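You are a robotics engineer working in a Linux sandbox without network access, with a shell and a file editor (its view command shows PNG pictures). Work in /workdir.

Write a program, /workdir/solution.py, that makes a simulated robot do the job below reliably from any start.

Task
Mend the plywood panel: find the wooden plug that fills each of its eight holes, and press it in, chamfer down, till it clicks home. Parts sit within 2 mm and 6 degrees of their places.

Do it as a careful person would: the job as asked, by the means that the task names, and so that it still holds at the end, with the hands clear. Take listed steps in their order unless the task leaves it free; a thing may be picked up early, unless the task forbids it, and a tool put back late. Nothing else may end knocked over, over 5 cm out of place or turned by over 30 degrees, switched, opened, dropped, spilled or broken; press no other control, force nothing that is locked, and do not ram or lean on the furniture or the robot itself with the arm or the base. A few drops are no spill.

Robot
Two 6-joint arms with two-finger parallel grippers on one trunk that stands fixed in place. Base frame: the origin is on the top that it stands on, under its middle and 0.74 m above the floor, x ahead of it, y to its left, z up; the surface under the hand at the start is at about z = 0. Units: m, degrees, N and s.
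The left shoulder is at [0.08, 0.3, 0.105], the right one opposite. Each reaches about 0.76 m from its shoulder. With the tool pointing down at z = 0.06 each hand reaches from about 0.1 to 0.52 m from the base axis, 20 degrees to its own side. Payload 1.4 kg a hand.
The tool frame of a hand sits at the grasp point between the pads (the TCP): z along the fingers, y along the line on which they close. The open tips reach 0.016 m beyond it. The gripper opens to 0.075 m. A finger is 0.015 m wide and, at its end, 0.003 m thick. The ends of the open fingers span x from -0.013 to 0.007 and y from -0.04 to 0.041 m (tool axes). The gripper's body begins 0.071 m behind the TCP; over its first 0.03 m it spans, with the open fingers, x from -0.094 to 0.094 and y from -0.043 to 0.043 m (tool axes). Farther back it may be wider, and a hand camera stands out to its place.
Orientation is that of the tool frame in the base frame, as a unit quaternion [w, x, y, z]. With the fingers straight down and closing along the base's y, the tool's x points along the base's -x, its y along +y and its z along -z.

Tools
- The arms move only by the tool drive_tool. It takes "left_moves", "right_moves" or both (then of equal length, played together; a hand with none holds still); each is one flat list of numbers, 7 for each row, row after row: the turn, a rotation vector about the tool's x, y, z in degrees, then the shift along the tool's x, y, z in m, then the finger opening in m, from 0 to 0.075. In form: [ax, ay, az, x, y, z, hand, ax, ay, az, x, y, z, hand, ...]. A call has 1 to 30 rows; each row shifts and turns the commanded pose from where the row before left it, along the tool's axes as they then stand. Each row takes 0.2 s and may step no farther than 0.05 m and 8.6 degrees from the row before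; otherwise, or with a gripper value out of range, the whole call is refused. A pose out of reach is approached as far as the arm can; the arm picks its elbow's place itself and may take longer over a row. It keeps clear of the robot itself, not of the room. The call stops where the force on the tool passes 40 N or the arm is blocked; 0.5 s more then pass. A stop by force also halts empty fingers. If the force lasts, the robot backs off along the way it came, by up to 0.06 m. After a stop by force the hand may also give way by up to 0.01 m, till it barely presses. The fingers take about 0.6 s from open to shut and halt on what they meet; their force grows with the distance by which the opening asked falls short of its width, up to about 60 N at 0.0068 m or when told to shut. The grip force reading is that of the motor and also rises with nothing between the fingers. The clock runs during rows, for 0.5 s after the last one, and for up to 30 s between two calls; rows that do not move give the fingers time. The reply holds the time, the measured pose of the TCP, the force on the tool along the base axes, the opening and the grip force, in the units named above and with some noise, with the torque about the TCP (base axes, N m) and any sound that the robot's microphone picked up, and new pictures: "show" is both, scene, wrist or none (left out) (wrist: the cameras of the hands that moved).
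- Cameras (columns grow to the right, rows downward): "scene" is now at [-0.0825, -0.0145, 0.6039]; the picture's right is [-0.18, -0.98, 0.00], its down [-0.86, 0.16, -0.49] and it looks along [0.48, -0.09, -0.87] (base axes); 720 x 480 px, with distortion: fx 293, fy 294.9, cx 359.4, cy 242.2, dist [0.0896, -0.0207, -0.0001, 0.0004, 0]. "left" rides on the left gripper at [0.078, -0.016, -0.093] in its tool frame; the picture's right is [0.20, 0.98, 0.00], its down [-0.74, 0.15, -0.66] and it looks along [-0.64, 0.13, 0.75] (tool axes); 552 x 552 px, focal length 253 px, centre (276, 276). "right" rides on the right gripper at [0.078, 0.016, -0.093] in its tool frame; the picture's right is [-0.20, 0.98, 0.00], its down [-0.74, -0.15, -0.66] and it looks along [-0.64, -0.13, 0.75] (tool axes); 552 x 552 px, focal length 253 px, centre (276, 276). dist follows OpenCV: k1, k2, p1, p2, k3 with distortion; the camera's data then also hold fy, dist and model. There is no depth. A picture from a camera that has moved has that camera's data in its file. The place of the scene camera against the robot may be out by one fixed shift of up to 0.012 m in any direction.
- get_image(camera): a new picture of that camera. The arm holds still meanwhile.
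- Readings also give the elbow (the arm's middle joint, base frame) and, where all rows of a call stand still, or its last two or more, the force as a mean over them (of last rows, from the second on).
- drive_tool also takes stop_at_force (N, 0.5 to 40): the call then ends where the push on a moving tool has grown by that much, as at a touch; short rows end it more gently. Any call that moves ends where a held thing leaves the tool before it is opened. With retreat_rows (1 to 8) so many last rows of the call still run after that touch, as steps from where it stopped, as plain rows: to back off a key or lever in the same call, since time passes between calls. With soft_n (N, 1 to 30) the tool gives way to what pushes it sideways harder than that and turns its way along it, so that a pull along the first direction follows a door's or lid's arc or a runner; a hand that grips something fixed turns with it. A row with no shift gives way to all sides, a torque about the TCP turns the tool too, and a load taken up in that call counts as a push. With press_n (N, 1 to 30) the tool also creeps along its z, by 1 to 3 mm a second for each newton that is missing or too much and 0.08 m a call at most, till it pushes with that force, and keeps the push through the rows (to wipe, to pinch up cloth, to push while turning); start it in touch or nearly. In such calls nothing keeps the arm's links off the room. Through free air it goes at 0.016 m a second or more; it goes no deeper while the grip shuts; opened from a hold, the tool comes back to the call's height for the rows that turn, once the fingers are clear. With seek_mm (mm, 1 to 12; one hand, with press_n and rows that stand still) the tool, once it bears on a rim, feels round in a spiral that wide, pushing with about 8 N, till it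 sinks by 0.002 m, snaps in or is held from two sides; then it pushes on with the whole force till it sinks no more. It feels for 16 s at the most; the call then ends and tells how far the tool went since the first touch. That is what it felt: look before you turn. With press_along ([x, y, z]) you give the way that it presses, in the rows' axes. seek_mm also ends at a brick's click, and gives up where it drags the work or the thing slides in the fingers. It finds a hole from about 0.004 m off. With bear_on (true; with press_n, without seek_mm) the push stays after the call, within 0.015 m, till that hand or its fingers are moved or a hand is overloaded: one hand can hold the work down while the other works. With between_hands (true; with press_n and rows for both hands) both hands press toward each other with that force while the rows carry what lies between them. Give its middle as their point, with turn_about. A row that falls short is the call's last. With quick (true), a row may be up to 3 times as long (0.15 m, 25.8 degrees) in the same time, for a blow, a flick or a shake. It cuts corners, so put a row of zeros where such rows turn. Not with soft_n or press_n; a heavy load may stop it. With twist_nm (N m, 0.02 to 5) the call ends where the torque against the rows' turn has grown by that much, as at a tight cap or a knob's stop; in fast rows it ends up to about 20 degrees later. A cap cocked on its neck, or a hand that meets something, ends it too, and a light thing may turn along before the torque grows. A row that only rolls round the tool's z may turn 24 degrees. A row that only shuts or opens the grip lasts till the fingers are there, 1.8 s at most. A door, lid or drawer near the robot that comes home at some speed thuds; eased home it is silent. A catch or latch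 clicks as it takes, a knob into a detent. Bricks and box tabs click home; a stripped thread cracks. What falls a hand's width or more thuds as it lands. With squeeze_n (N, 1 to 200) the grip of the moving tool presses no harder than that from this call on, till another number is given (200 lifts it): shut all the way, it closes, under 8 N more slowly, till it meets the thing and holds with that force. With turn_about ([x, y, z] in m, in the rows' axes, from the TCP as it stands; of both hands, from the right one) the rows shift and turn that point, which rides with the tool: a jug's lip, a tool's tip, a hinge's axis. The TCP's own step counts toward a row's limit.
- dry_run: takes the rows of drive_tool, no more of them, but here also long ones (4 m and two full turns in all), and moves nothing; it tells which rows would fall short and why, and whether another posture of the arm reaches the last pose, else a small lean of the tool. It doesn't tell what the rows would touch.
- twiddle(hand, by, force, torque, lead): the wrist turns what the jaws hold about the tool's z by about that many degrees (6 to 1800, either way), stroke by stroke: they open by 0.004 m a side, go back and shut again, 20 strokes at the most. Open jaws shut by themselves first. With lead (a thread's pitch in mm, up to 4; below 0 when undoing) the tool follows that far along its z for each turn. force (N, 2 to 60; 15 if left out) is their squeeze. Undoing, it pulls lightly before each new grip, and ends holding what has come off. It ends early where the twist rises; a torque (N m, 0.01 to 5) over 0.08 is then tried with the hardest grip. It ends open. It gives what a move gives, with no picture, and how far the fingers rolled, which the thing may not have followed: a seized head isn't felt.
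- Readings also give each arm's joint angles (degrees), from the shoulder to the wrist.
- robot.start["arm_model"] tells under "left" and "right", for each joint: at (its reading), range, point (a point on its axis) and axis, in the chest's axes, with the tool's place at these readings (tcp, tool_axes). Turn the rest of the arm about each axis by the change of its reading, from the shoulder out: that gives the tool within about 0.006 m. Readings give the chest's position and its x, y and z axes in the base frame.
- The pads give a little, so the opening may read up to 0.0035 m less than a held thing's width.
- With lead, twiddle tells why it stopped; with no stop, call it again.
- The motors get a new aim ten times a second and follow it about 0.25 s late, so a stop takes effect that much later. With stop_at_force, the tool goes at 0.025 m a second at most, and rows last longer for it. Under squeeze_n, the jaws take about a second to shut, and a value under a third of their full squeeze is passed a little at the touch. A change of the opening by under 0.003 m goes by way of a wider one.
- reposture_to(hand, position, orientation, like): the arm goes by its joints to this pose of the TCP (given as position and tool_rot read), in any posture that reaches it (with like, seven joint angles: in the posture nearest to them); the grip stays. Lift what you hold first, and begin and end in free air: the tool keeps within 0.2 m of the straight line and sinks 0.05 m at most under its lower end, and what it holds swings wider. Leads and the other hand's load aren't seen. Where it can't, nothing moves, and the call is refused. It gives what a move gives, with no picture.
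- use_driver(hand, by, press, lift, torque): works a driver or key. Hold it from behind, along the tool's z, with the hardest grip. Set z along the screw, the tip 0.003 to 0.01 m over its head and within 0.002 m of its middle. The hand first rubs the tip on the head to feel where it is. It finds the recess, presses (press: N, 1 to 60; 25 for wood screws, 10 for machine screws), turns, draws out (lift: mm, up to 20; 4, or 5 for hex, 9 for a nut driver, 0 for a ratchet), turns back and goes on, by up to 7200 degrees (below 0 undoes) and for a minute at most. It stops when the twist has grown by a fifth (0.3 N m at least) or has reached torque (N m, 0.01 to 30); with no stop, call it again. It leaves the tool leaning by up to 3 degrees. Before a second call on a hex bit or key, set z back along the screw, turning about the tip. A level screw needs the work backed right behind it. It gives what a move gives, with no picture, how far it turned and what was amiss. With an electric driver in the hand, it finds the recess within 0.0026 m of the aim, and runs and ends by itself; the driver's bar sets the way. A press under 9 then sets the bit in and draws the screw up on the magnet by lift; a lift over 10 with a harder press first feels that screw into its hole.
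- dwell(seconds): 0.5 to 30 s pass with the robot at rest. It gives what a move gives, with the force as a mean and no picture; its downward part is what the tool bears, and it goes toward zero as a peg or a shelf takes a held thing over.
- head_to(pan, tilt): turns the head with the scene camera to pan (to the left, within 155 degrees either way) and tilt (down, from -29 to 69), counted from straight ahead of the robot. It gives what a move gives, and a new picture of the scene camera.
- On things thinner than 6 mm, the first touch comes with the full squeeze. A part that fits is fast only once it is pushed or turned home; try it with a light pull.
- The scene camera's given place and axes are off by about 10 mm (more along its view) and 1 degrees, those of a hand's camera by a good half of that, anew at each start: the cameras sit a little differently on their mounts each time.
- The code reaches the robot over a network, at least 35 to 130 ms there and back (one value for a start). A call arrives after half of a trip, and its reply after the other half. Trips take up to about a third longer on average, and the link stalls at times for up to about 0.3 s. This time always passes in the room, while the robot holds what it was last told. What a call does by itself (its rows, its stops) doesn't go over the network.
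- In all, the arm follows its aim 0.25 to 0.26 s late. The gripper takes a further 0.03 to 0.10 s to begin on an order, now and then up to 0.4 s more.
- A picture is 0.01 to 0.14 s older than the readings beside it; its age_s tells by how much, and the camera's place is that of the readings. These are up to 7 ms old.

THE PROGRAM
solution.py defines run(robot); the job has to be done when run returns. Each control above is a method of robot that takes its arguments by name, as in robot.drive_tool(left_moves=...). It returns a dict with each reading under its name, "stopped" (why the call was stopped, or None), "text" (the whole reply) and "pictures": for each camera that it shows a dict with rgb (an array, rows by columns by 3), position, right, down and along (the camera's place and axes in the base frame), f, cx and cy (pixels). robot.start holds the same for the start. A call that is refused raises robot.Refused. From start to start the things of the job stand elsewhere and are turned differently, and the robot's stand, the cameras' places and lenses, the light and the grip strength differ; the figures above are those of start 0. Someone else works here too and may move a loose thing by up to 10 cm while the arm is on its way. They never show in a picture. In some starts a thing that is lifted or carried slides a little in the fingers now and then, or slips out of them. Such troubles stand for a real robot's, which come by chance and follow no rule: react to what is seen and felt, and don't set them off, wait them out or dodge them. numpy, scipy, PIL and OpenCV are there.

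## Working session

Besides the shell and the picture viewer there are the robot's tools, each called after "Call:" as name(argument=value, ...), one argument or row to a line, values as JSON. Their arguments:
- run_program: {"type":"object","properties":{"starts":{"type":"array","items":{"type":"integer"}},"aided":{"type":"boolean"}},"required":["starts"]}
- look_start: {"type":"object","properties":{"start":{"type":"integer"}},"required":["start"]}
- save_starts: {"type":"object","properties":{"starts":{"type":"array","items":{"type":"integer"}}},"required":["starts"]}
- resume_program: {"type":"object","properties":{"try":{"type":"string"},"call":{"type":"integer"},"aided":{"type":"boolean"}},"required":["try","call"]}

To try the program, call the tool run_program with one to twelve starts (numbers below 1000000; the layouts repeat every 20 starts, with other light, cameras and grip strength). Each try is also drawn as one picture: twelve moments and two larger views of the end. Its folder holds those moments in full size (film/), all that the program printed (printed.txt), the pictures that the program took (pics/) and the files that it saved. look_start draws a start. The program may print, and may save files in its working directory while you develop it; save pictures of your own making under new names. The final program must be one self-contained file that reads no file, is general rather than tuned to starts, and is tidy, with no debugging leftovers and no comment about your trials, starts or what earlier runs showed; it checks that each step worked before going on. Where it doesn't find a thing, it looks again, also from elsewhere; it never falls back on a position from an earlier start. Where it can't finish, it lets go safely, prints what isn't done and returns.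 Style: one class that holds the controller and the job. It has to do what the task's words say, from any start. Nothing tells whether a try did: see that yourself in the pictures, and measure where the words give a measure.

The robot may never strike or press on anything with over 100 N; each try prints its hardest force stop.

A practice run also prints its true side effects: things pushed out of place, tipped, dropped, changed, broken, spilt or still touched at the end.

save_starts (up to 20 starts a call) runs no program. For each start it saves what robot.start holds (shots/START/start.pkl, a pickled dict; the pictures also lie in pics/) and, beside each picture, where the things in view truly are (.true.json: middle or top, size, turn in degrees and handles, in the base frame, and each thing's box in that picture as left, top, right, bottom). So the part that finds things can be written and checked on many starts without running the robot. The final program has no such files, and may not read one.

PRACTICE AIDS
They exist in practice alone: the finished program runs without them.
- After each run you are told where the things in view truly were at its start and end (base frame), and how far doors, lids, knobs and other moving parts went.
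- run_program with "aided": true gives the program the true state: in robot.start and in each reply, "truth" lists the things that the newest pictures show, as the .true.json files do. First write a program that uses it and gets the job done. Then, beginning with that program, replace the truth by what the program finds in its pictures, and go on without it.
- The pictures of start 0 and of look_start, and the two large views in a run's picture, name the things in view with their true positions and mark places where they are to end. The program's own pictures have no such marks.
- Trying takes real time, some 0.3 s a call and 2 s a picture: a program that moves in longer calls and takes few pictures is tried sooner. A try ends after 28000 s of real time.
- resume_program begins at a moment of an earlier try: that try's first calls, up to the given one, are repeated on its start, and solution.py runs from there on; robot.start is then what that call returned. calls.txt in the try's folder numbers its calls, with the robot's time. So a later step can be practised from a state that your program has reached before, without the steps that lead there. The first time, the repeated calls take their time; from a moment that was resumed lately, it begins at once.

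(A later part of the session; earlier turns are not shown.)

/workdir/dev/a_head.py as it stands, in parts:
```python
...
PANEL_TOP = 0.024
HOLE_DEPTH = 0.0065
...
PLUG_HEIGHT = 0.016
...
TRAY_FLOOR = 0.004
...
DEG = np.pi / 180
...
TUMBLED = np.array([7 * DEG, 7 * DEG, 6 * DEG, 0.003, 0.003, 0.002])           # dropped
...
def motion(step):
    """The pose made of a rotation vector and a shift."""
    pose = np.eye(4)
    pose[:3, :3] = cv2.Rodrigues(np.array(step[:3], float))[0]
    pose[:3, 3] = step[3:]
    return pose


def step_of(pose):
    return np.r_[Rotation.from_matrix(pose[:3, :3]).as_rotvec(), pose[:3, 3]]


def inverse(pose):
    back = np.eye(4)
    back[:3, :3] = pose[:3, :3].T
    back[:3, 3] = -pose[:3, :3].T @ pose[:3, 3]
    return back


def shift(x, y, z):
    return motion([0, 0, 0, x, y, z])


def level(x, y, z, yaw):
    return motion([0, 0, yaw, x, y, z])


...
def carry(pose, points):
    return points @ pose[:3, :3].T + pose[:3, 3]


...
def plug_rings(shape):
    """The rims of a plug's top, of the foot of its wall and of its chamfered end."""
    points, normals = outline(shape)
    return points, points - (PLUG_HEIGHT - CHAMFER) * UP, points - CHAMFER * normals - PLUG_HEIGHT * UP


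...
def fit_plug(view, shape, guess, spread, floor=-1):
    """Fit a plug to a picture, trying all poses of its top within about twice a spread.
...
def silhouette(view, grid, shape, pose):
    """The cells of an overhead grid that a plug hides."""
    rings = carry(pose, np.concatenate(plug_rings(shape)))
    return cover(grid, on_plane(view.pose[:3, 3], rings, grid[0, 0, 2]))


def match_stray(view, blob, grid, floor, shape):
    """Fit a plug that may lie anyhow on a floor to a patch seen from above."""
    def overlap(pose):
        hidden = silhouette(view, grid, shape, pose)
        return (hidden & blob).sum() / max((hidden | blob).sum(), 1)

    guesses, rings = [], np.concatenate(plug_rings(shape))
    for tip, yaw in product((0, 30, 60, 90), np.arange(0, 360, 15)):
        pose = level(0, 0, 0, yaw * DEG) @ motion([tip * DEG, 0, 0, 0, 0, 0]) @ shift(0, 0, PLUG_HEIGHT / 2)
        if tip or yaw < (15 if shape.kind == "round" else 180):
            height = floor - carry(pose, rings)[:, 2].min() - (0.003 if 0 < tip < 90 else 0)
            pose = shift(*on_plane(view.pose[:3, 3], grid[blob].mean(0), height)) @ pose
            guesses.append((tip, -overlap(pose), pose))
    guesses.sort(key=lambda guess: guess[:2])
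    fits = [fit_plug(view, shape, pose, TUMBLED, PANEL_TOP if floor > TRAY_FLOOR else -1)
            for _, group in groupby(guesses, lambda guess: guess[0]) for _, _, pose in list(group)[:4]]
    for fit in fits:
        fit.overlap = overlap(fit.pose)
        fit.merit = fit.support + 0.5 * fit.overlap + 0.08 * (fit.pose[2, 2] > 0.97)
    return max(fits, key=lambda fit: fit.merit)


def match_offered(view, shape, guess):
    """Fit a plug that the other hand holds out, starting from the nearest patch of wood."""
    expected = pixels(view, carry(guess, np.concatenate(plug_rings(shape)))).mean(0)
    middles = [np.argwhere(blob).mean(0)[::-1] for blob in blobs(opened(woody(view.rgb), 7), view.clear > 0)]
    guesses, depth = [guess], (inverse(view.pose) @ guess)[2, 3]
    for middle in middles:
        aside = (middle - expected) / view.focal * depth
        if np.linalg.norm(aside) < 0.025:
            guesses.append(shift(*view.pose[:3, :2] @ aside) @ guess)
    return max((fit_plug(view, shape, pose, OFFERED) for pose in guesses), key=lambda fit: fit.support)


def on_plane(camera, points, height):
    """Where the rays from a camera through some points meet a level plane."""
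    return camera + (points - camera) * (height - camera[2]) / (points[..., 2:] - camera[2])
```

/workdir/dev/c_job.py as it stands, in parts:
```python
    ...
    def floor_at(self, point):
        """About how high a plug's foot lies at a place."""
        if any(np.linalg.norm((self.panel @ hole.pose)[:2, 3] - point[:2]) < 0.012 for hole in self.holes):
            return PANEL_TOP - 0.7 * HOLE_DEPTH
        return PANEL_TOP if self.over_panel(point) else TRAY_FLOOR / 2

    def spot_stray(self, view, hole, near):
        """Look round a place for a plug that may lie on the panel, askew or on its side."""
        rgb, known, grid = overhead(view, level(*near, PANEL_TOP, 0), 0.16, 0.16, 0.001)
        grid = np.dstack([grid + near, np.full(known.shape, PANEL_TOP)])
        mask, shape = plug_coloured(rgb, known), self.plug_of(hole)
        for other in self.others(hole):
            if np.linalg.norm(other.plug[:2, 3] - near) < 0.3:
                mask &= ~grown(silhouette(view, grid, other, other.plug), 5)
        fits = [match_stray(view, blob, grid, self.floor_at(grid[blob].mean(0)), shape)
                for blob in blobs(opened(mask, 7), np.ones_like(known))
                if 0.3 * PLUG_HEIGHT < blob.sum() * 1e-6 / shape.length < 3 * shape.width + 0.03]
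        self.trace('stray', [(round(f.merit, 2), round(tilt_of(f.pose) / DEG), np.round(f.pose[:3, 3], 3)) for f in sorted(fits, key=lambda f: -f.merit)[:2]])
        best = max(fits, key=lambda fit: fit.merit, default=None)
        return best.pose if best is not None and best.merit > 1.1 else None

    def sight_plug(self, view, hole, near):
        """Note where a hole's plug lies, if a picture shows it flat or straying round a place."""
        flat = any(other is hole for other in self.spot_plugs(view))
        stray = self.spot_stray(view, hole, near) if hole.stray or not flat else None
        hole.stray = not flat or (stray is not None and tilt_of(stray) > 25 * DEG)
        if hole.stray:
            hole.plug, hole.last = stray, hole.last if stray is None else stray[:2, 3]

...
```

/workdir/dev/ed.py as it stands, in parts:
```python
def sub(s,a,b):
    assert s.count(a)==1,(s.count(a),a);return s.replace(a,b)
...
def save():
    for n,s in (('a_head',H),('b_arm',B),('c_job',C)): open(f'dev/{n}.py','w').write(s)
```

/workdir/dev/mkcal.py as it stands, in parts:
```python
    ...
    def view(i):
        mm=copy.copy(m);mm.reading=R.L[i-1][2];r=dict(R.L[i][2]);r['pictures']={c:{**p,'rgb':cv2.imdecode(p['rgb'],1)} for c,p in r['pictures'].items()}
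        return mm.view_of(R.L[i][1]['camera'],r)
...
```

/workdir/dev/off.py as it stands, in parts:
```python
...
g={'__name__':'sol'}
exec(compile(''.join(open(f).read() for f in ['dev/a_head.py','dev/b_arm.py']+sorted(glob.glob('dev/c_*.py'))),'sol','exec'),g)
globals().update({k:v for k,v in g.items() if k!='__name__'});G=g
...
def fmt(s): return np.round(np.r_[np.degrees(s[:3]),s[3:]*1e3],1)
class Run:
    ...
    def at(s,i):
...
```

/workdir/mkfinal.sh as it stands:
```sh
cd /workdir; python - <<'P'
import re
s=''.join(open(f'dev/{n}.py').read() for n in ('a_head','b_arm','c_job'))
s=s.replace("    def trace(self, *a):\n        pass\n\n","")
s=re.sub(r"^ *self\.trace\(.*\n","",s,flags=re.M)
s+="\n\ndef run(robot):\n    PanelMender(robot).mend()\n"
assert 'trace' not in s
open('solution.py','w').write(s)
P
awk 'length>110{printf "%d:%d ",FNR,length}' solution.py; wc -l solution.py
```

```bash
cd /workdir && cat dev/ed.py && cat > /tmp/e.py <<'EOF'
exec(open('dev/ed.py').read())
s=open('dev/a_head.py').read()
old=s[s.index('def match_stray('):s.index('def match_offered(')]
new='''def match_stray(view, blob, grid, floor, shape, former):
    """Fit a plug that may lie anyhow on a floor, or still at a former pose, to a patch seen from above."""
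    def overlap(pose):
        hidden = silhouette(view, grid, shape, pose)
        return (hidden & blob).sum() / max((hidden | blob).sum(), 1)

    guesses, rings = [], np.concatenate(plug_rings(shape))
    for tip, yaw in product((0, 30, 60, 90), np.arange(0, 360, 15)):
        pose = level(0, 0, 0, yaw * DEG) @ motion([tip * DEG, 0, 0, 0, 0, 0]) @ shift(0, 0, PLUG_HEIGHT / 2)
        if tip or yaw < (15 if shape.kind == "round" else 180):
            height = floor - carry(pose, rings)[:, 2].min() - (0.003 if 0 < tip < 90 else 0)
            pose = shift(*on_plane(view.pose[:3, 3], grid[blob].mean(0), height)) @ pose
            guesses.append((tip, -overlap(pose), pose))
    guesses.sort(key=lambda guess: guess[:2])
    poses = [pose for _, group in groupby(guesses, lambda guess: guess[0]) for _, _, pose in list(group)[:4]]
    poses += [former] if former is not None and overlap(former) > 0.15 else []
    fits = [fit_plug(view, shape, pose, TUMBLED, PANEL_TOP if floor > TRAY_FLOOR else -1) for pose in poses]
    for fit in fits:
        stayed = former is not None and np.linalg.norm((fit.pose - former)[:3, 3]) < 0.005
        fit.merit = fit.support + 0.5 * overlap(fit.pose) + 0.08 * (fit.pose[2, 2] > 0.97) + 0.1 * stayed
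    return max(fits, key=lambda fit: fit.merit)


'''
open('dev/a_head.py','w').write(s.replace(old,new))
s=open('dev/c_job.py').read()
s=s.replace('def spot_stray(self, view, hole, near):','def spot_stray(self, view, hole, near, former):')
s=s.replace('self.floor_at(grid[blob].mean(0)), shape)','self.floor_at(grid[blob].mean(0)), shape, former)')
s=s.replace('''        stray = self.spot_stray(view, hole, near) if hole.stray or not flat else None
''','''        stray = self.spot_stray(view, hole, near, None if flat else hole.plug) if hole.stray or not flat else None
''')
open('dev/c_job.py','w').write(s)
EOF
python /tmp/e.py; cat > dev/t72.py <<'EOF'
exec(open('dev/off.py').read())
R=Run('033_start230')
for c in (134,138,142,146,150,154,158,162):
    m,v=R.at(c)
    m.trace=lambda *a:print('    ',*a)
    hole=[h for h in m.holes if h.kind=='boat' and h.length<0.07][0]
    seat=m.panel@hole.pose@shift(0,0,PLUG_HEIGHT-HOLE_DEPTH)
    print(c,fmt(step_of(inverse(seat)@hole.plug)))
    m.sight_plug(v,hole,hole.plug[:2,3])
    print('  ->',None if hole.plug is None else fmt(step_of(inverse(seat)@hole.plug)))
EOF
python dev/t72.py; awk '{ if (length($0)>112) print FILENAME": "FNR": "length($0)}' dev/a_head.py dev/b_arm.py dev/c_job.py
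```

```text
def sub(s,a,b):
    assert s.count(a)==1,(s.count(a),a);return s.replace(a,b)
def between(s,a,b,new):
    i=s.index(a);j=s.index(b,i) if b else len(s);return s[:i]+new+s[j:]
H,B,C=(open(f'dev/{n}.py').read() for n in ('a_head','b_arm','c_job'))
def save():
    for n,s in (('a_head',H),('b_arm',B),('c_job',C)): open(f'dev/{n}.py','w').write(s)
134 [   0.     0.  -180.     0.1   -0.    -0.4]
     stray [(np.float64(1.26), 7, array([ 0.281, -0.222,  0.031])), (np.float64(0.73), 86, array([ 0.376, -0.173,  0.029]))]
  -> [   8.3    7.5 -178.4   -0.8   -2.5   -2.1]
138 [  13.1   10.9 -178.     1.2   -2.7    1.8]
     stray [(np.float64(1.29), 9, array([ 0.282, -0.223,  0.035])), (np.float64(0.82), 80, array([ 0.416, -0.209,  0.031]))]
  -> [-11.1   9.3 179.1   0.5  -2.    1.1]
142 [ -14.    12.  -169.4    2.6   -1.8    0.9]
     stray [(np.float64(1.2), 16, array([ 0.281, -0.223,  0.034])), (np.float64(0.84), 65, array([ 0.384, -0.168,  0.032]))]
  -> [  11.6   21.3 -175.6   -0.3   -2.6    0.7]
146 [  14.5   10.8 -178.3    1.    -2.6    2. ]
     stray [(np.float64(1.19), 10, array([ 0.282, -0.223,  0.034])), (np.float64(0.79), 25, array([ 0.408, -0.202,  0.037]))]
  -> [-11.1  10.5 179.    0.   -1.9   0.3]
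dev/b_arm.py: 403: 174
dev/c_job.py: 34: 173
dev/c_job.py: 80: 158
dev/c_job.py: 87: 114
dev/c_job.py: 433: 159
dev/c_job.py: 468: 131
dev/c_job.py: 471: 140
dev/c_job.py: 503: 127Traceback (most recent call last):
  File "/workdir/dev/t72.py", line 8, in <module>
    print(c,fmt(step_of(inverse(seat)@hole.plug)))
                        ~~~~~~~~~~~~~^~~~~~~~~~
ValueError: matmul: Input operand 1 does not have enough dimensions (has 0, gufunc core with signature (n?,k),(k,m?)->(n?,m?) requires 1)
```

```bash
cd /workdir && cat dev/b_arm.py
```

```text
class PanelMender:
    """The controller and the job."""

    def __init__(self, robot):
        self.robot = robot
        self.reading = robot.start
        self.arms = {hand: self.new_arm(hand) for hand in HANDS}
        self.gains = {camera: self.balance(camera) for camera in ("scene", *HANDS)}
        self.panel = None        # pose of the middle of its top
        self.holes = []
        self.hands = []          # those that are calibrated
        self.working = None      # the hand that is out over the table
        self.held = None         # the plug in that hand
        self.fast = False        # whether the last plug was heard to click home

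    # ------------------------------------------------------------ the arms' model

    def new_arm(self, hand):
        start = self.robot.start
        model, chest = start["arm_model"][hand], np.array(start["chest position"])
        axes = np.array(model["axis"])[JOINTS]
        home = shift(*(chest + model["tcp"]))
        home[:3, :3] = Rotation.from_matrix(np.array(model["tool_axes"]).T).as_matrix()
        return Record(at=np.radians(model["at"])[JOINTS], limits=np.radians(model["range"])[JOINTS],
                      points=chest + np.array(model["point"])[JOINTS], home=home,
                      axes=axes / np.linalg.norm(axes, axis=1, keepdims=True),
                      mount=inverse(self.read_pose(hand)) @ self.camera_pose(start["pictures"][hand]),
                      errors=np.zeros(len(ARM_SPREAD)), aim=self.read_pose(hand), opening=OPEN,
                      motors=np.radians(model["at"])[JOINTS], slack=np.zeros(6), sightings=[], tips=None)

    @staticmethod
    def camera_pose(picture):
        pose = shift(*picture["position"])
        axes = np.c_[picture["right"], picture["down"], picture["along"]]
        pose[:3, :3] = Rotation.from_matrix(axes).as_matrix()
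        return pose

    def read_pose(self, hand):
        pose = shift(*self.reading[hand + "_position"])
        pose[:3, :3] = Rotation.from_quat(np.roll(self.reading[hand + "_tool_rot"], -1)).as_matrix()
        return pose

    def chain(self, hand, joints):
        """The tool's pose as the motors reckon it, and the joints' points and axes."""
        arm, pose, points, axes = self.arms[hand], np.eye(4), [], []
        for point, axis, angle in zip(arm.points, arm.axes, joints - arm.at):
            points.append(carry(pose, point))
            axes.append(pose[:3, :3] @ axis)
            turn = motion([*(axis * angle), 0, 0, 0])
            turn[:3, 3] = point - turn[:3, :3] @ point
            pose = pose @ turn
        return pose @ arm.home, np.array(points), np.array(axes)

    def true_pose(self, hand, joints, errors=None):
        """Where the tool truly is at these joint readings."""
        errors = self.arms[hand].errors if errors is None else errors
        _, points, axes = self.chain(hand, joints)
        lever = points[5] - points
        sag = errors[6:12] * (lever[:, 0] * axes[:, 1] - lever[:, 1] * axes[:, 0])
        foot = shift(*points[0])
        return foot @ motion(errors[12:18]) @ inverse(foot) @ self.chain(hand, joints + errors[:6] + sag)[0]

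    def true_mount(self, hand, errors=None):
        arm = self.arms[hand]
        return arm.mount @ motion((arm.errors if errors is None else errors)[18:])

    def solve(self, hand, pose, joints, true=True):
        """The joint readings that put the tool at a pose, or None."""
        for _ in range(40):
            read, points, axes = self.chain(hand, joints)
            now = self.true_pose(hand, joints) if true else read
            miss = np.r_[0.3 * step_of(pose @ inverse(now))[:3], pose[:3, 3] - now[:3, 3]]
            if np.linalg.norm(miss) < 1e-5:
                return joints
            jacobian = np.r_[0.3 * axes.T, np.cross(axes, read[:3, 3] - points).T]
            change = np.linalg.solve(jacobian.T @ jacobian + 1e-5 * np.eye(6), jacobian.T @ miss)
            joints = joints + change * min(1, 0.4 / np.abs(change).max())
        return None

    def joints(self, hand, read=None):
        """The joint readings, made finer by a reading of the tool's pose."""
        rough = np.radians(self.reading[hand + "_joint angles"])[JOINTS]
        fine = self.solve(hand, self.read_pose(hand) if read is None else read, rough, true=False)
        return rough if fine is None else fine

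    def tool(self, hand):
        return self.true_pose(hand, self.joints(hand) + self.arms[hand].slack)

    def bearing(self, hand, point):
        x, y = point[:2] - self.arms[hand].points[0, :2]
        return np.arctan2(y, x)

    def posture(self, hand, pose, elbow=ELBOW):
        """Joint readings for a pose, off the robot's body, the joints' ends and a stretched elbow."""
        arm, bearing = self.arms[hand], self.bearing(hand, pose[:3, 3])
        body = carry(pose, np.linspace([-0.06, 0, -0.09], [0.07, 0, -0.09], 6))[:, :2]
        if np.hypot(*body.T).min() < 0.085 or np.hypot(*(body - arm.points[0, :2]).T).min() < 0.11:
            return None
        seed = arm.at.copy()
        seed[0] += bearing * arm.axes[0, 2]
        seed[5] += wrap(yaw_of(pose @ DOWN) - bearing) * arm.axes[5, 2]
        joints = self.solve(hand, pose, seed)
        if joints is None or joints[2] < elbow:
            return None
        free = (joints > arm.limits[:, 0] + 3 * DEG) & (joints < arm.limits[:, 1] - 3 * DEG)
        return joints if free.all() else None

    def leaning(self, hand, point, heading, lean):
        """The tool at a point with its camera looking along a heading, fingers leaning outward."""
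        bearing = self.bearing(hand, point)
        return (level(*point, bearing) @ motion([0, -lean, 0, 0, 0, 0])
                @ level(0, 0, 0, heading - bearing) @ DOWN)

    def upright(self, hand, point, heading, most=45):
        """The pose at a point and heading that leans least, or None if it is out of reach."""
        for lean in np.arange(0, most + 1, 3) * DEG:
            pose = self.leaning(hand, point, heading, lean)
            if self.posture(hand, pose) is not None:
                return pose
        return None

    # ------------------------------------------------------------ moving

    def drive(self, hand, aims, opening=None, rest=1, **options):
        """Send the commanded pose through a list of aims; tells whether it got through."""
        arm, rows = self.arms[hand], []
        arm.opening = arm.opening if opening is None else float(np.clip(opening, 0, OPEN))
        aims = aims + [(aims or [arm.aim])[-1]] * rest
        for before, aim in zip([arm.aim] + aims, aims):
            step = step_of(inverse(before) @ aim)
            rows.append([*np.degrees(step[:3]).tolist(), *step[3:].tolist(), arm.opening])
        for first in range(0, len(rows), 30):
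            moves = {hand + "_moves": sum(rows[first:first + 30], [])}
            self.reading = self.robot.drive_tool(**moves, **options)
            for sound in re.findall("snap|click|pop", str(self.reading.get("heard"))):
                self.fast = sound != "pop"
            motors = self.joints(hand)
            arm.slack, arm.motors = np.clip(arm.slack + arm.motors - motors, -BACKLASH, BACKLASH), motors
            through = not self.reading["stopped"] and "out of reach" not in self.reading["text"]
            arm.aim = aims[:first + 30][-1] if through else self.read_pose(hand)
            self.check_hold()
            if not through:
                return False
        return True

    def move(self, hand, pose, pace=0.035, opening=None):
        """Take the tool to a pose, straight if it is near and by the joints if it is far."""
        arm = self.arms[hand]
        goal = None if pose is None else self.posture(hand, pose, STRETCHED - 4 * DEG)
        if goal is None:
            raise RuntimeError(f"a place is out of the {hand} hand's reach")
        begin = self.solve(hand, arm.aim, self.joints(hand), true=False)
        begin = self.joints(hand) if begin is None else begin
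        end = self.chain(hand, goal)[0]
        way = step_of(inverse(arm.aim) @ end)
        near = np.linalg.norm(way[3:]) < 0.07 and np.abs(goal - begin).max() < 25 * DEG
        for count in range(1, 200):
            parts = np.arange(1, count + 1) / count
            aims = [arm.aim @ motion(way * part) if near else
                    self.chain(hand, begin + (goal - begin) * part)[0] for part in parts]
            for aim, part in zip(aims, parts):
                aim[2, 3] = arm.aim[2, 3] + part * (end[2, 3] - arm.aim[2, 3])
            steps = np.array([step_of(inverse(a) @ b) for a, b in zip([arm.aim] + aims, aims)])
            if (np.linalg.norm(steps[:, :3], axis=1).max() < 8.4 * DEG
                    and np.linalg.norm(steps[:, 3:], axis=1).max() < pace):
                break
        if not self.drive(hand, aims, opening):
            raise RuntimeError(f"the {hand} hand was stopped: {self.reading['stopped']}")

    def land(self, hand, pose, heights, up=UP):
        """Lower the tool toward a pose in steps that steer it against the joints' friction."""
        arm, most = self.arms[hand], np.repeat([3 * DEG, 0.008], 3)
        for height in heights:
            joints = self.solve(hand, shift(*height * up) @ pose, arm.motors)
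            if joints is None:
                raise RuntimeError(f"a place is out of the {hand} hand's reach")
            miss = step_of(inverse(self.read_pose(hand)) @ self.chain(hand, joints - arm.slack)[0])
            self.drive(hand, [arm.aim @ motion(np.clip(0.8 * miss, -most, most))], rest=0)

    def rise(self, hand, height=TRAVEL):
        """Lift the tool straight up, and draw it in a little if it is at the end of its reach."""
        here = self.tool(hand)
        if here[2, 3] < height - 0.008:
            inward = np.r_[self.arms[hand].points[0, :2] - here[:2, 3], 0]
            for part in np.arange(0, 0.2, 0.01):
                pose = shift(*(part * inward + [0, 0, height - here[2, 3]])) @ here
                if self.posture(hand, pose) is not None:
                    return self.move(hand, pose, pace=0.015)
            self.drive(hand, [shift(0, 0, z) @ self.arms[hand].aim for z in (0.015, 0.03, 0.045)])

    def travel(self, hand, pose, opening=None):
        """Go to a pose above the table's things, with the other hand out of the way."""
        if self.working not in (None, hand):
            self.park(self.working)
        self.working = hand
        self.rise(hand)
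        self.move(hand, pose, opening=opening)
        arm, read = self.arms[hand], self.read_pose(hand)
        drift = step_of(inverse(arm.aim) @ read)
        if np.linalg.norm(drift[:3]) > 1.5 * DEG:
            arm.aim = read
        elif np.linalg.norm(drift[3:]) > 0.004:
            arm.aim = shift(*(read - arm.aim)[:3, 3]) @ arm.aim

    def park(self, hand):
        foot = self.arms[hand].points[0]
        point = np.array([foot[0] + 0.28, 1.45 * foot[1], 0.13])
        self.rise(hand)
        self.move(hand, self.upright(hand, point, self.bearing(hand, point)))

    # ------------------------------------------------------------ seeing

    def look(self, camera):
        """A new picture, with the camera's true pose and the part that the hand leaves clear."""
        return self.view_of(camera, self.robot.get_image(camera=camera))

    def balance(self, camera):
        """Gains that take the colour cast out of a camera's pictures, judged by the grey grippers."""
        view = self.view_of(camera, self.robot.start, gains=1)
        if camera in HANDS:
            body = view.rgb[-110:-30, 200:350].reshape(-1, 3)
        else:
            axis = np.linspace([0, 0, -0.09], [0, 0, -0.2], 40)
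            uv = pixels(view, np.concatenate([carry(self.read_pose(hand), axis) for hand in HANDS]))
            uv = uv[((uv > 0) & (uv < view.rgb.shape[1::-1])).all(1)].astype(int)
            body = cv2.blur(view.rgb, (3, 3))[uv[:, 1], uv[:, 0]]
        if len(body) < 10:
            return 1
        return np.median((body[:, :1] + 1) / (body + 1), axis=0) * np.clip(65 / np.median(body[:, 0]), 1, 1.6)

    def view_of(self, camera, reply, gains=None):
        picture = reply["pictures"][camera]
        rgb = picture["rgb"] * (self.gains[camera] if gains is None else gains)
        view = Record(hand=camera, rgb=rgb.astype(np.float32),
                      focal=np.array([picture["f"], picture.get("fy", picture["f"])]),
                      centre=np.array([picture["cx"], picture["cy"]]),
                      bend=picture.get("dist", [0, 0]), pose=self.camera_pose(picture),
                      clear=np.ones(picture["rgb"].shape[:2], np.uint8))
        if camera in HANDS:
            arm = self.arms[camera]
            view.joints = self.joints(camera, view.pose @ inverse(arm.mount)) + arm.slack
            view.opening = self.reading[camera + "_opening"]
            self.register(view)
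        return view

    def register(self, view):
        """Bring a hand camera's pose and its mask of the fingers up to the present calibration."""
        mount = self.true_mount(view.hand)
        view.tool = self.true_pose(view.hand, view.joints)
        view.pose = view.tool @ mount
        hidden = np.zeros_like(view.clear)
        for side in (-1, 1):
            finger = (FINGER + [0, view.opening / 2, 0]) * [1, side, 1]
            corners = np.round(project(view, carry(inverse(mount), finger))).astype(np.int32)
            cv2.fillConvexPoly(hidden, cv2.convexHull(corners), 1)
        margin = 31 if self.arms[view.hand].tips is None else 5
        view.clear = 1 - cv2.dilate(hidden, np.ones((margin, margin), np.uint8))
        view.clear[BODY_ROW:] = 0

    def tip_pixels(self, view, errors=None):
        tips = (TIP + [0, view.opening / 2, 0]) * [[1, -1, 1], [1, 1, 1]]
        return project(view, carry(inverse(self.true_mount(view.hand, errors)), tips))

    # ------------------------------------------------------------ the panel

    @staticmethod
    def panel_outline(pose, holes):
        """The rims of the holes and those edges of the panel that face away from the camera."""
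        points, normals = outline(PANEL)
        camera = inverse(pose)[:3, 3]
        away = ((points - camera) * normals).sum(1) > 0.005
        parts = [(points[away], np.cross(normals[away], UP))] + [placed(hole, hole.pose) for hole in holes]
        return [np.concatenate(part) for part in zip(*parts)]

    def fit_panel(self, view, spread, reaches, guess=None):
        guess = inverse(view.pose) @ (self.panel if guess is None else guess)
        holes = [hole for hole in self.holes if not hole.filled]
        return fit_outline(view, guess, *self.panel_outline(guess, holes), spread, reaches)

    def calibrate(self, hand, views):
        """Fit an arm's errors to its pictures of the panel; the right arm also places the panel."""
        arm, size, weights = self.arms[hand], len(ARM_SPREAD), []
        arm.sightings = [view for view in views if view.fit.support > 0.6 and view.fit.seen > 25]
        if len(arm.sightings) >= 4:
            tips = fingertips(views, self.tip_pixels(views[0], 0 * ARM_SPREAD))
            arm.tips = arm.tips if tips is None else tips
        for view in arm.sightings:
            lever = np.cross(inverse(view.fit.pose)[:3, 3], np.eye(3)).T
            noise = np.block([[np.eye(3), 0 * lever], [lever, np.eye(3)]]) * ARM_NOISE
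            covariance = np.linalg.inv(view.fit.information + np.eye(6)) + noise @ noise.T
            weights.append(np.linalg.inv(np.linalg.cholesky(covariance)))

        def unpack(x):
            across, along, turn = x[size:] * [0.03, 0.03, 0.1] * (hand == "right")
            return x[:size] * ARM_SPREAD, self.panel @ level(across, along, 0, turn)

        def misses(x):
            errors, panel = unpack(x)
            mount, parts = self.true_mount(hand, errors), [x]
            for view, weight in zip(arm.sightings, weights):
                seen = self.true_pose(hand, view.joints, errors) @ mount @ view.fit.pose
                parts.append(weight @ step_of(inverse(seen) @ panel))
            if arm.tips is not None:
                parts.append((self.tip_pixels(views[0], errors) - arm.tips).ravel() / 0.4)
            return np.concatenate(parts)

        fit = least_squares(misses, np.r_[arm.errors / ARM_SPREAD, 0, 0, 0],
                            loss="soft_l1", f_scale=3, max_nfev=6)
        arm.errors, self.panel = unpack(fit.x)
        for view in views:
            self.register(view)

    def map_holes(self, views, reach):
        for view in views:
            self.note_holes(view)
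        for hole in self.holes:
            self.measure_hole(hole, views, reach)
        self.holes = [hole for hole in self.holes if self.has_rim(hole, views)]

    @staticmethod
    def has_rim(hole, views):
        """Whether a sharp rim stays in the hole's place from picture to picture, as no shadow's does."""
        fits = [fit_outline(view, view.fit.pose, *placed(hole, hole.pose), ON_SPOT, (3,)) for view in views]
        return sum(fit.support * fit.seen for fit in fits) > 0.5 * sum(fit.seen for fit in fits)

    def note_holes(self, view):
        """Add the holes that a picture shows for the first time."""
        frame = view.pose @ view.fit.pose
        rgb, known, grid = overhead(view, frame, PANEL.length / 2 - 0.005, PANEL.width / 2 - 0.005, 0.001)
        for blob in blobs(~lit_wood(rgb, known), known):
            middle, yaw, length, width = spread_of(grid[blob])
            new = all(np.hypot(*(hole.pose[:2, 3] - middle)) > 0.03 for hole in self.holes)
            if new and 0.012 < width < 0.06 and length < 0.12 and blob.sum() * 1e-6 > 0.6 * length * width:
                hole = Record(kind="round" if length < 1.35 * width else "oval", length=length + 0.001,
                              width=width + 0.001, pose=level(*middle, 0, yaw),
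                              filled=False, plug=None, last=None, stray=False, fallen=False,
                              tries=0, failures=0, aside=0)
                self.measure_hole(hole, [view], 6)
                self.holes.append(hole)

    @staticmethod
    def measure_hole(hole, views, reach):
        """Fit a hole's place, size and kind of shape to its rim in pictures of the panel."""
        fits = []
        for kind in ["round"] if hole.kind == "round" else ["oval", "boat"]:
            shape = Record(**{**vars(hole), "kind": kind})
            for span in [reach] if kind == hole.kind else [8, reach]:
                shape, support = fit_shape(shape, rim_points(shape, views, span), span)
            fits.append((support, shape))
        vars(hole).update(vars(max(fits, key=lambda fit: fit[0])[1]))

    def sight_panel(self, hand, point, heading, lean):
        """Look at the panel from a pose, if it is in reach, and find it in the picture."""
        pose = self.leaning(hand, point, heading, lean)
        if self.posture(hand, pose) is None:
            pose = self.upright(hand, point, heading)
        if pose is None:
            return None
        self.travel(hand, pose, OPEN)
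        view, guess, reaches = self.look(hand), None, (16, 10, 6, 3, 2)
        if len(self.arms[hand].sightings) < 2:
            yaws = yaw_of(self.panel) + np.arange(-8, 9, 2) * DEG
            guess, reaches = locate_panel(view, self.panel[:2, 3], 0.32, yaws), (30, 24) + reaches
        view.fit = self.fit_panel(view, np.repeat([5 * DEG, 0.02], 3), reaches, guess)
        return view

    def spot_panel(self, afresh):
        """Find the panel roughly, with the scene camera."""
        centre, yaws = np.array([0.3, -0.2]), np.arange(-180, 0, 3) * DEG
        first = self.view_of("scene", self.robot.start)
        self.panel = None if afresh else locate_panel(first, centre, 0.5, yaws)
        for pan in (-35, -10, -60):
            if self.panel is None:
                self.park("right")
                self.reading = self.robot.head_to(pan=pan, tilt=58)
                self.panel = locate_panel(self.look("scene"), centre, 0.5, yaws)
        if self.panel is None:
            raise RuntimeError("the panel was not found")

    def sight_from(self, hand, count):
        """Calibrate an arm anew on the panel, and map its holes with the right one."""
        arm, views = self.arms[hand], []
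        arm.errors, arm.sightings, arm.tips = np.zeros(len(ARM_SPREAD)), [], None
        for x, y, height, roll, lean in np.add(STATIONS[hand], count * ANEW):
            point = np.r_[self.panel[:2, 3] + [x, y], height]
            view = self.sight_panel(hand, point, self.bearing(hand, point) + roll * DEG, lean * DEG)
            if view is not None:
                views.append(view)
                self.calibrate(hand, views)
        for view in views:
            view.fit = self.fit_panel(view, np.repeat([0.5 * DEG, 0.003], 3), (8, 4, 2))
        for reaches in [(8, 4, 2), (4, 2), (3, 2), (2, 2), (2, 2)] if hand == "right" else [(4, 2)]:
            if hand == "right":
                self.map_holes(arm.sightings, reaches[0])
            for view in views:
                view.fit = self.fit_panel(view, np.repeat([0.5 * DEG, 0.003], 3), reaches)
            self.calibrate(hand, views)
        if len(arm.sightings) < 0.6 * len(STATIONS[hand]) or arm.tips is None:
            raise RuntimeError(f"the {hand} camera shows too little of the panel or the fingertips")
        misses = [np.linalg.norm((view.pose @ view.fit.pose - self.panel)[:3, 3]) for view in arm.sightings]
        self.trace('sighted', hand, [round(x * 1e3, 1) for x in misses], [round(v.fit.support, 2) for v in arm.sightings], np.round(np.abs(arm.errors / ARM_SPREAD).max(), 1))
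        if max(misses) > 0.008 or np.abs(arm.errors / ARM_SPREAD).max() > 4.5:
            raise RuntimeError(f"the {hand} camera's pictures disagree on where the panel lies")

    def survey(self):
        """Find the panel, map its holes and calibrate the right arm on it."""
        for count in range(3):
            self.holes = []
            self.spot_panel(afresh=count > 0)
            sighted = self.attempt(self.sight_from, "right", count)
            if sighted and (len(self.holes) == HOLE_COUNT or count == 2):
                self.hands.append("right")
                return
        raise RuntimeError("the panel could not be measured")

    def calibrate_left(self):
        for count in range(3):
            if self.attempt(self.sight_from, "left", count):
                self.hands.append("left")
                return
            self.refind_panel()
        raise RuntimeError("the left arm could not be calibrated")
```

```bash
cd /workdir && python - <<'EOF'
exec(open('dev/ed.py').read())
C=sub(C,'''        stray = self.spot_stray(view, hole, near, None if flat else hole.plug) if hole.stray or not flat else None
''','''        former = None if flat else hole.plug
        stray = self.spot_stray(view, hole, near, former) if hole.stray or not flat else None
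''')
save()
EOF
sh mkfinal.sh; python dev/lint.py; cp solution.py dev/final_v2.py; diff dev/final_v1.py solution.py; tail -20 solution.py
```

```text
1494 solution.py
unused def run
unused def __init__
undefined set()
no such self. set()
480,481c480,481
< def match_stray(view, blob, grid, floor, shape):
<     """Fit a plug that may lie anyhow on a floor to a patch seen from above."""
---
> def match_stray(view, blob, grid, floor, shape, former):
>     """Fit a plug that may lie anyhow on a floor, or still at a former pose, to a patch seen from above."""
494,495c494,496
<     fits = [fit_plug(view, shape, pose, TUMBLED, PANEL_TOP if floor > TRAY_FLOOR else -1)
<             for _, group in groupby(guesses, lambda guess: guess[0]) for _, _, pose in list(group)[:4]]
---
>     poses = [pose for _, group in groupby(guesses, lambda guess: guess[0]) for _, _, pose in list(group)[:4]]
>     poses += [former] if former is not None and overlap(former) > 0.15 else []
>     fits = [fit_plug(view, shape, pose, TUMBLED, PANEL_TOP if floor > TRAY_FLOOR else -1) for pose in poses]
497,498c498,499
<         fit.overlap = overlap(fit.pose)
<         fit.merit = fit.support + 0.5 * fit.overlap + 0.08 * (fit.pose[2, 2] > 0.97)
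---
>         stayed = former is not None and np.linalg.norm((fit.pose - former)[:3, 3]) < 0.005
>         fit.merit = fit.support + 0.5 * overlap(fit.pose) + 0.08 * (fit.pose[2, 2] > 0.97) + 0.1 * stayed
1007c1008
<     def spot_stray(self, view, hole, near):
---
>     def spot_stray(self, view, hole, near, former):
1015c1016
<         fits = [match_stray(view, blob, grid, self.floor_at(grid[blob].mean(0)), shape)
---
>         fits = [match_stray(view, blob, grid, self.floor_at(grid[blob].mean(0)), shape, former)
1024c1025,1026
<         stray = self.spot_stray(view, hole, near) if hole.stray or not flat else None
---
>         former = None if flat else hole.plug
>         stray = self.spot_stray(view, hole, near, former) if hole.stray or not flat else None
            if not self.attempt(self.serve, hole):
                self.let_go()

    def mend(self):
        if self.attempt(self.survey):
            hints = self.hints()
            self.attempt(self.calibrate_left)
            self.attempt(self.take_stock, hints)
            self.fill_holes()
        for hand in HANDS:
            self.attempt(self.park, hand)
        for hole in self.holes:
            if not hole.filled:
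                print(f"Not done: the {self.name_of(hole)} has no plug home.")
        if len(self.holes) < HOLE_COUNT:
            print(f"Not done: only {len(self.holes)} of the {HOLE_COUNT} holes were found.")


def run(robot):
    PanelMender(robot).mend()
```

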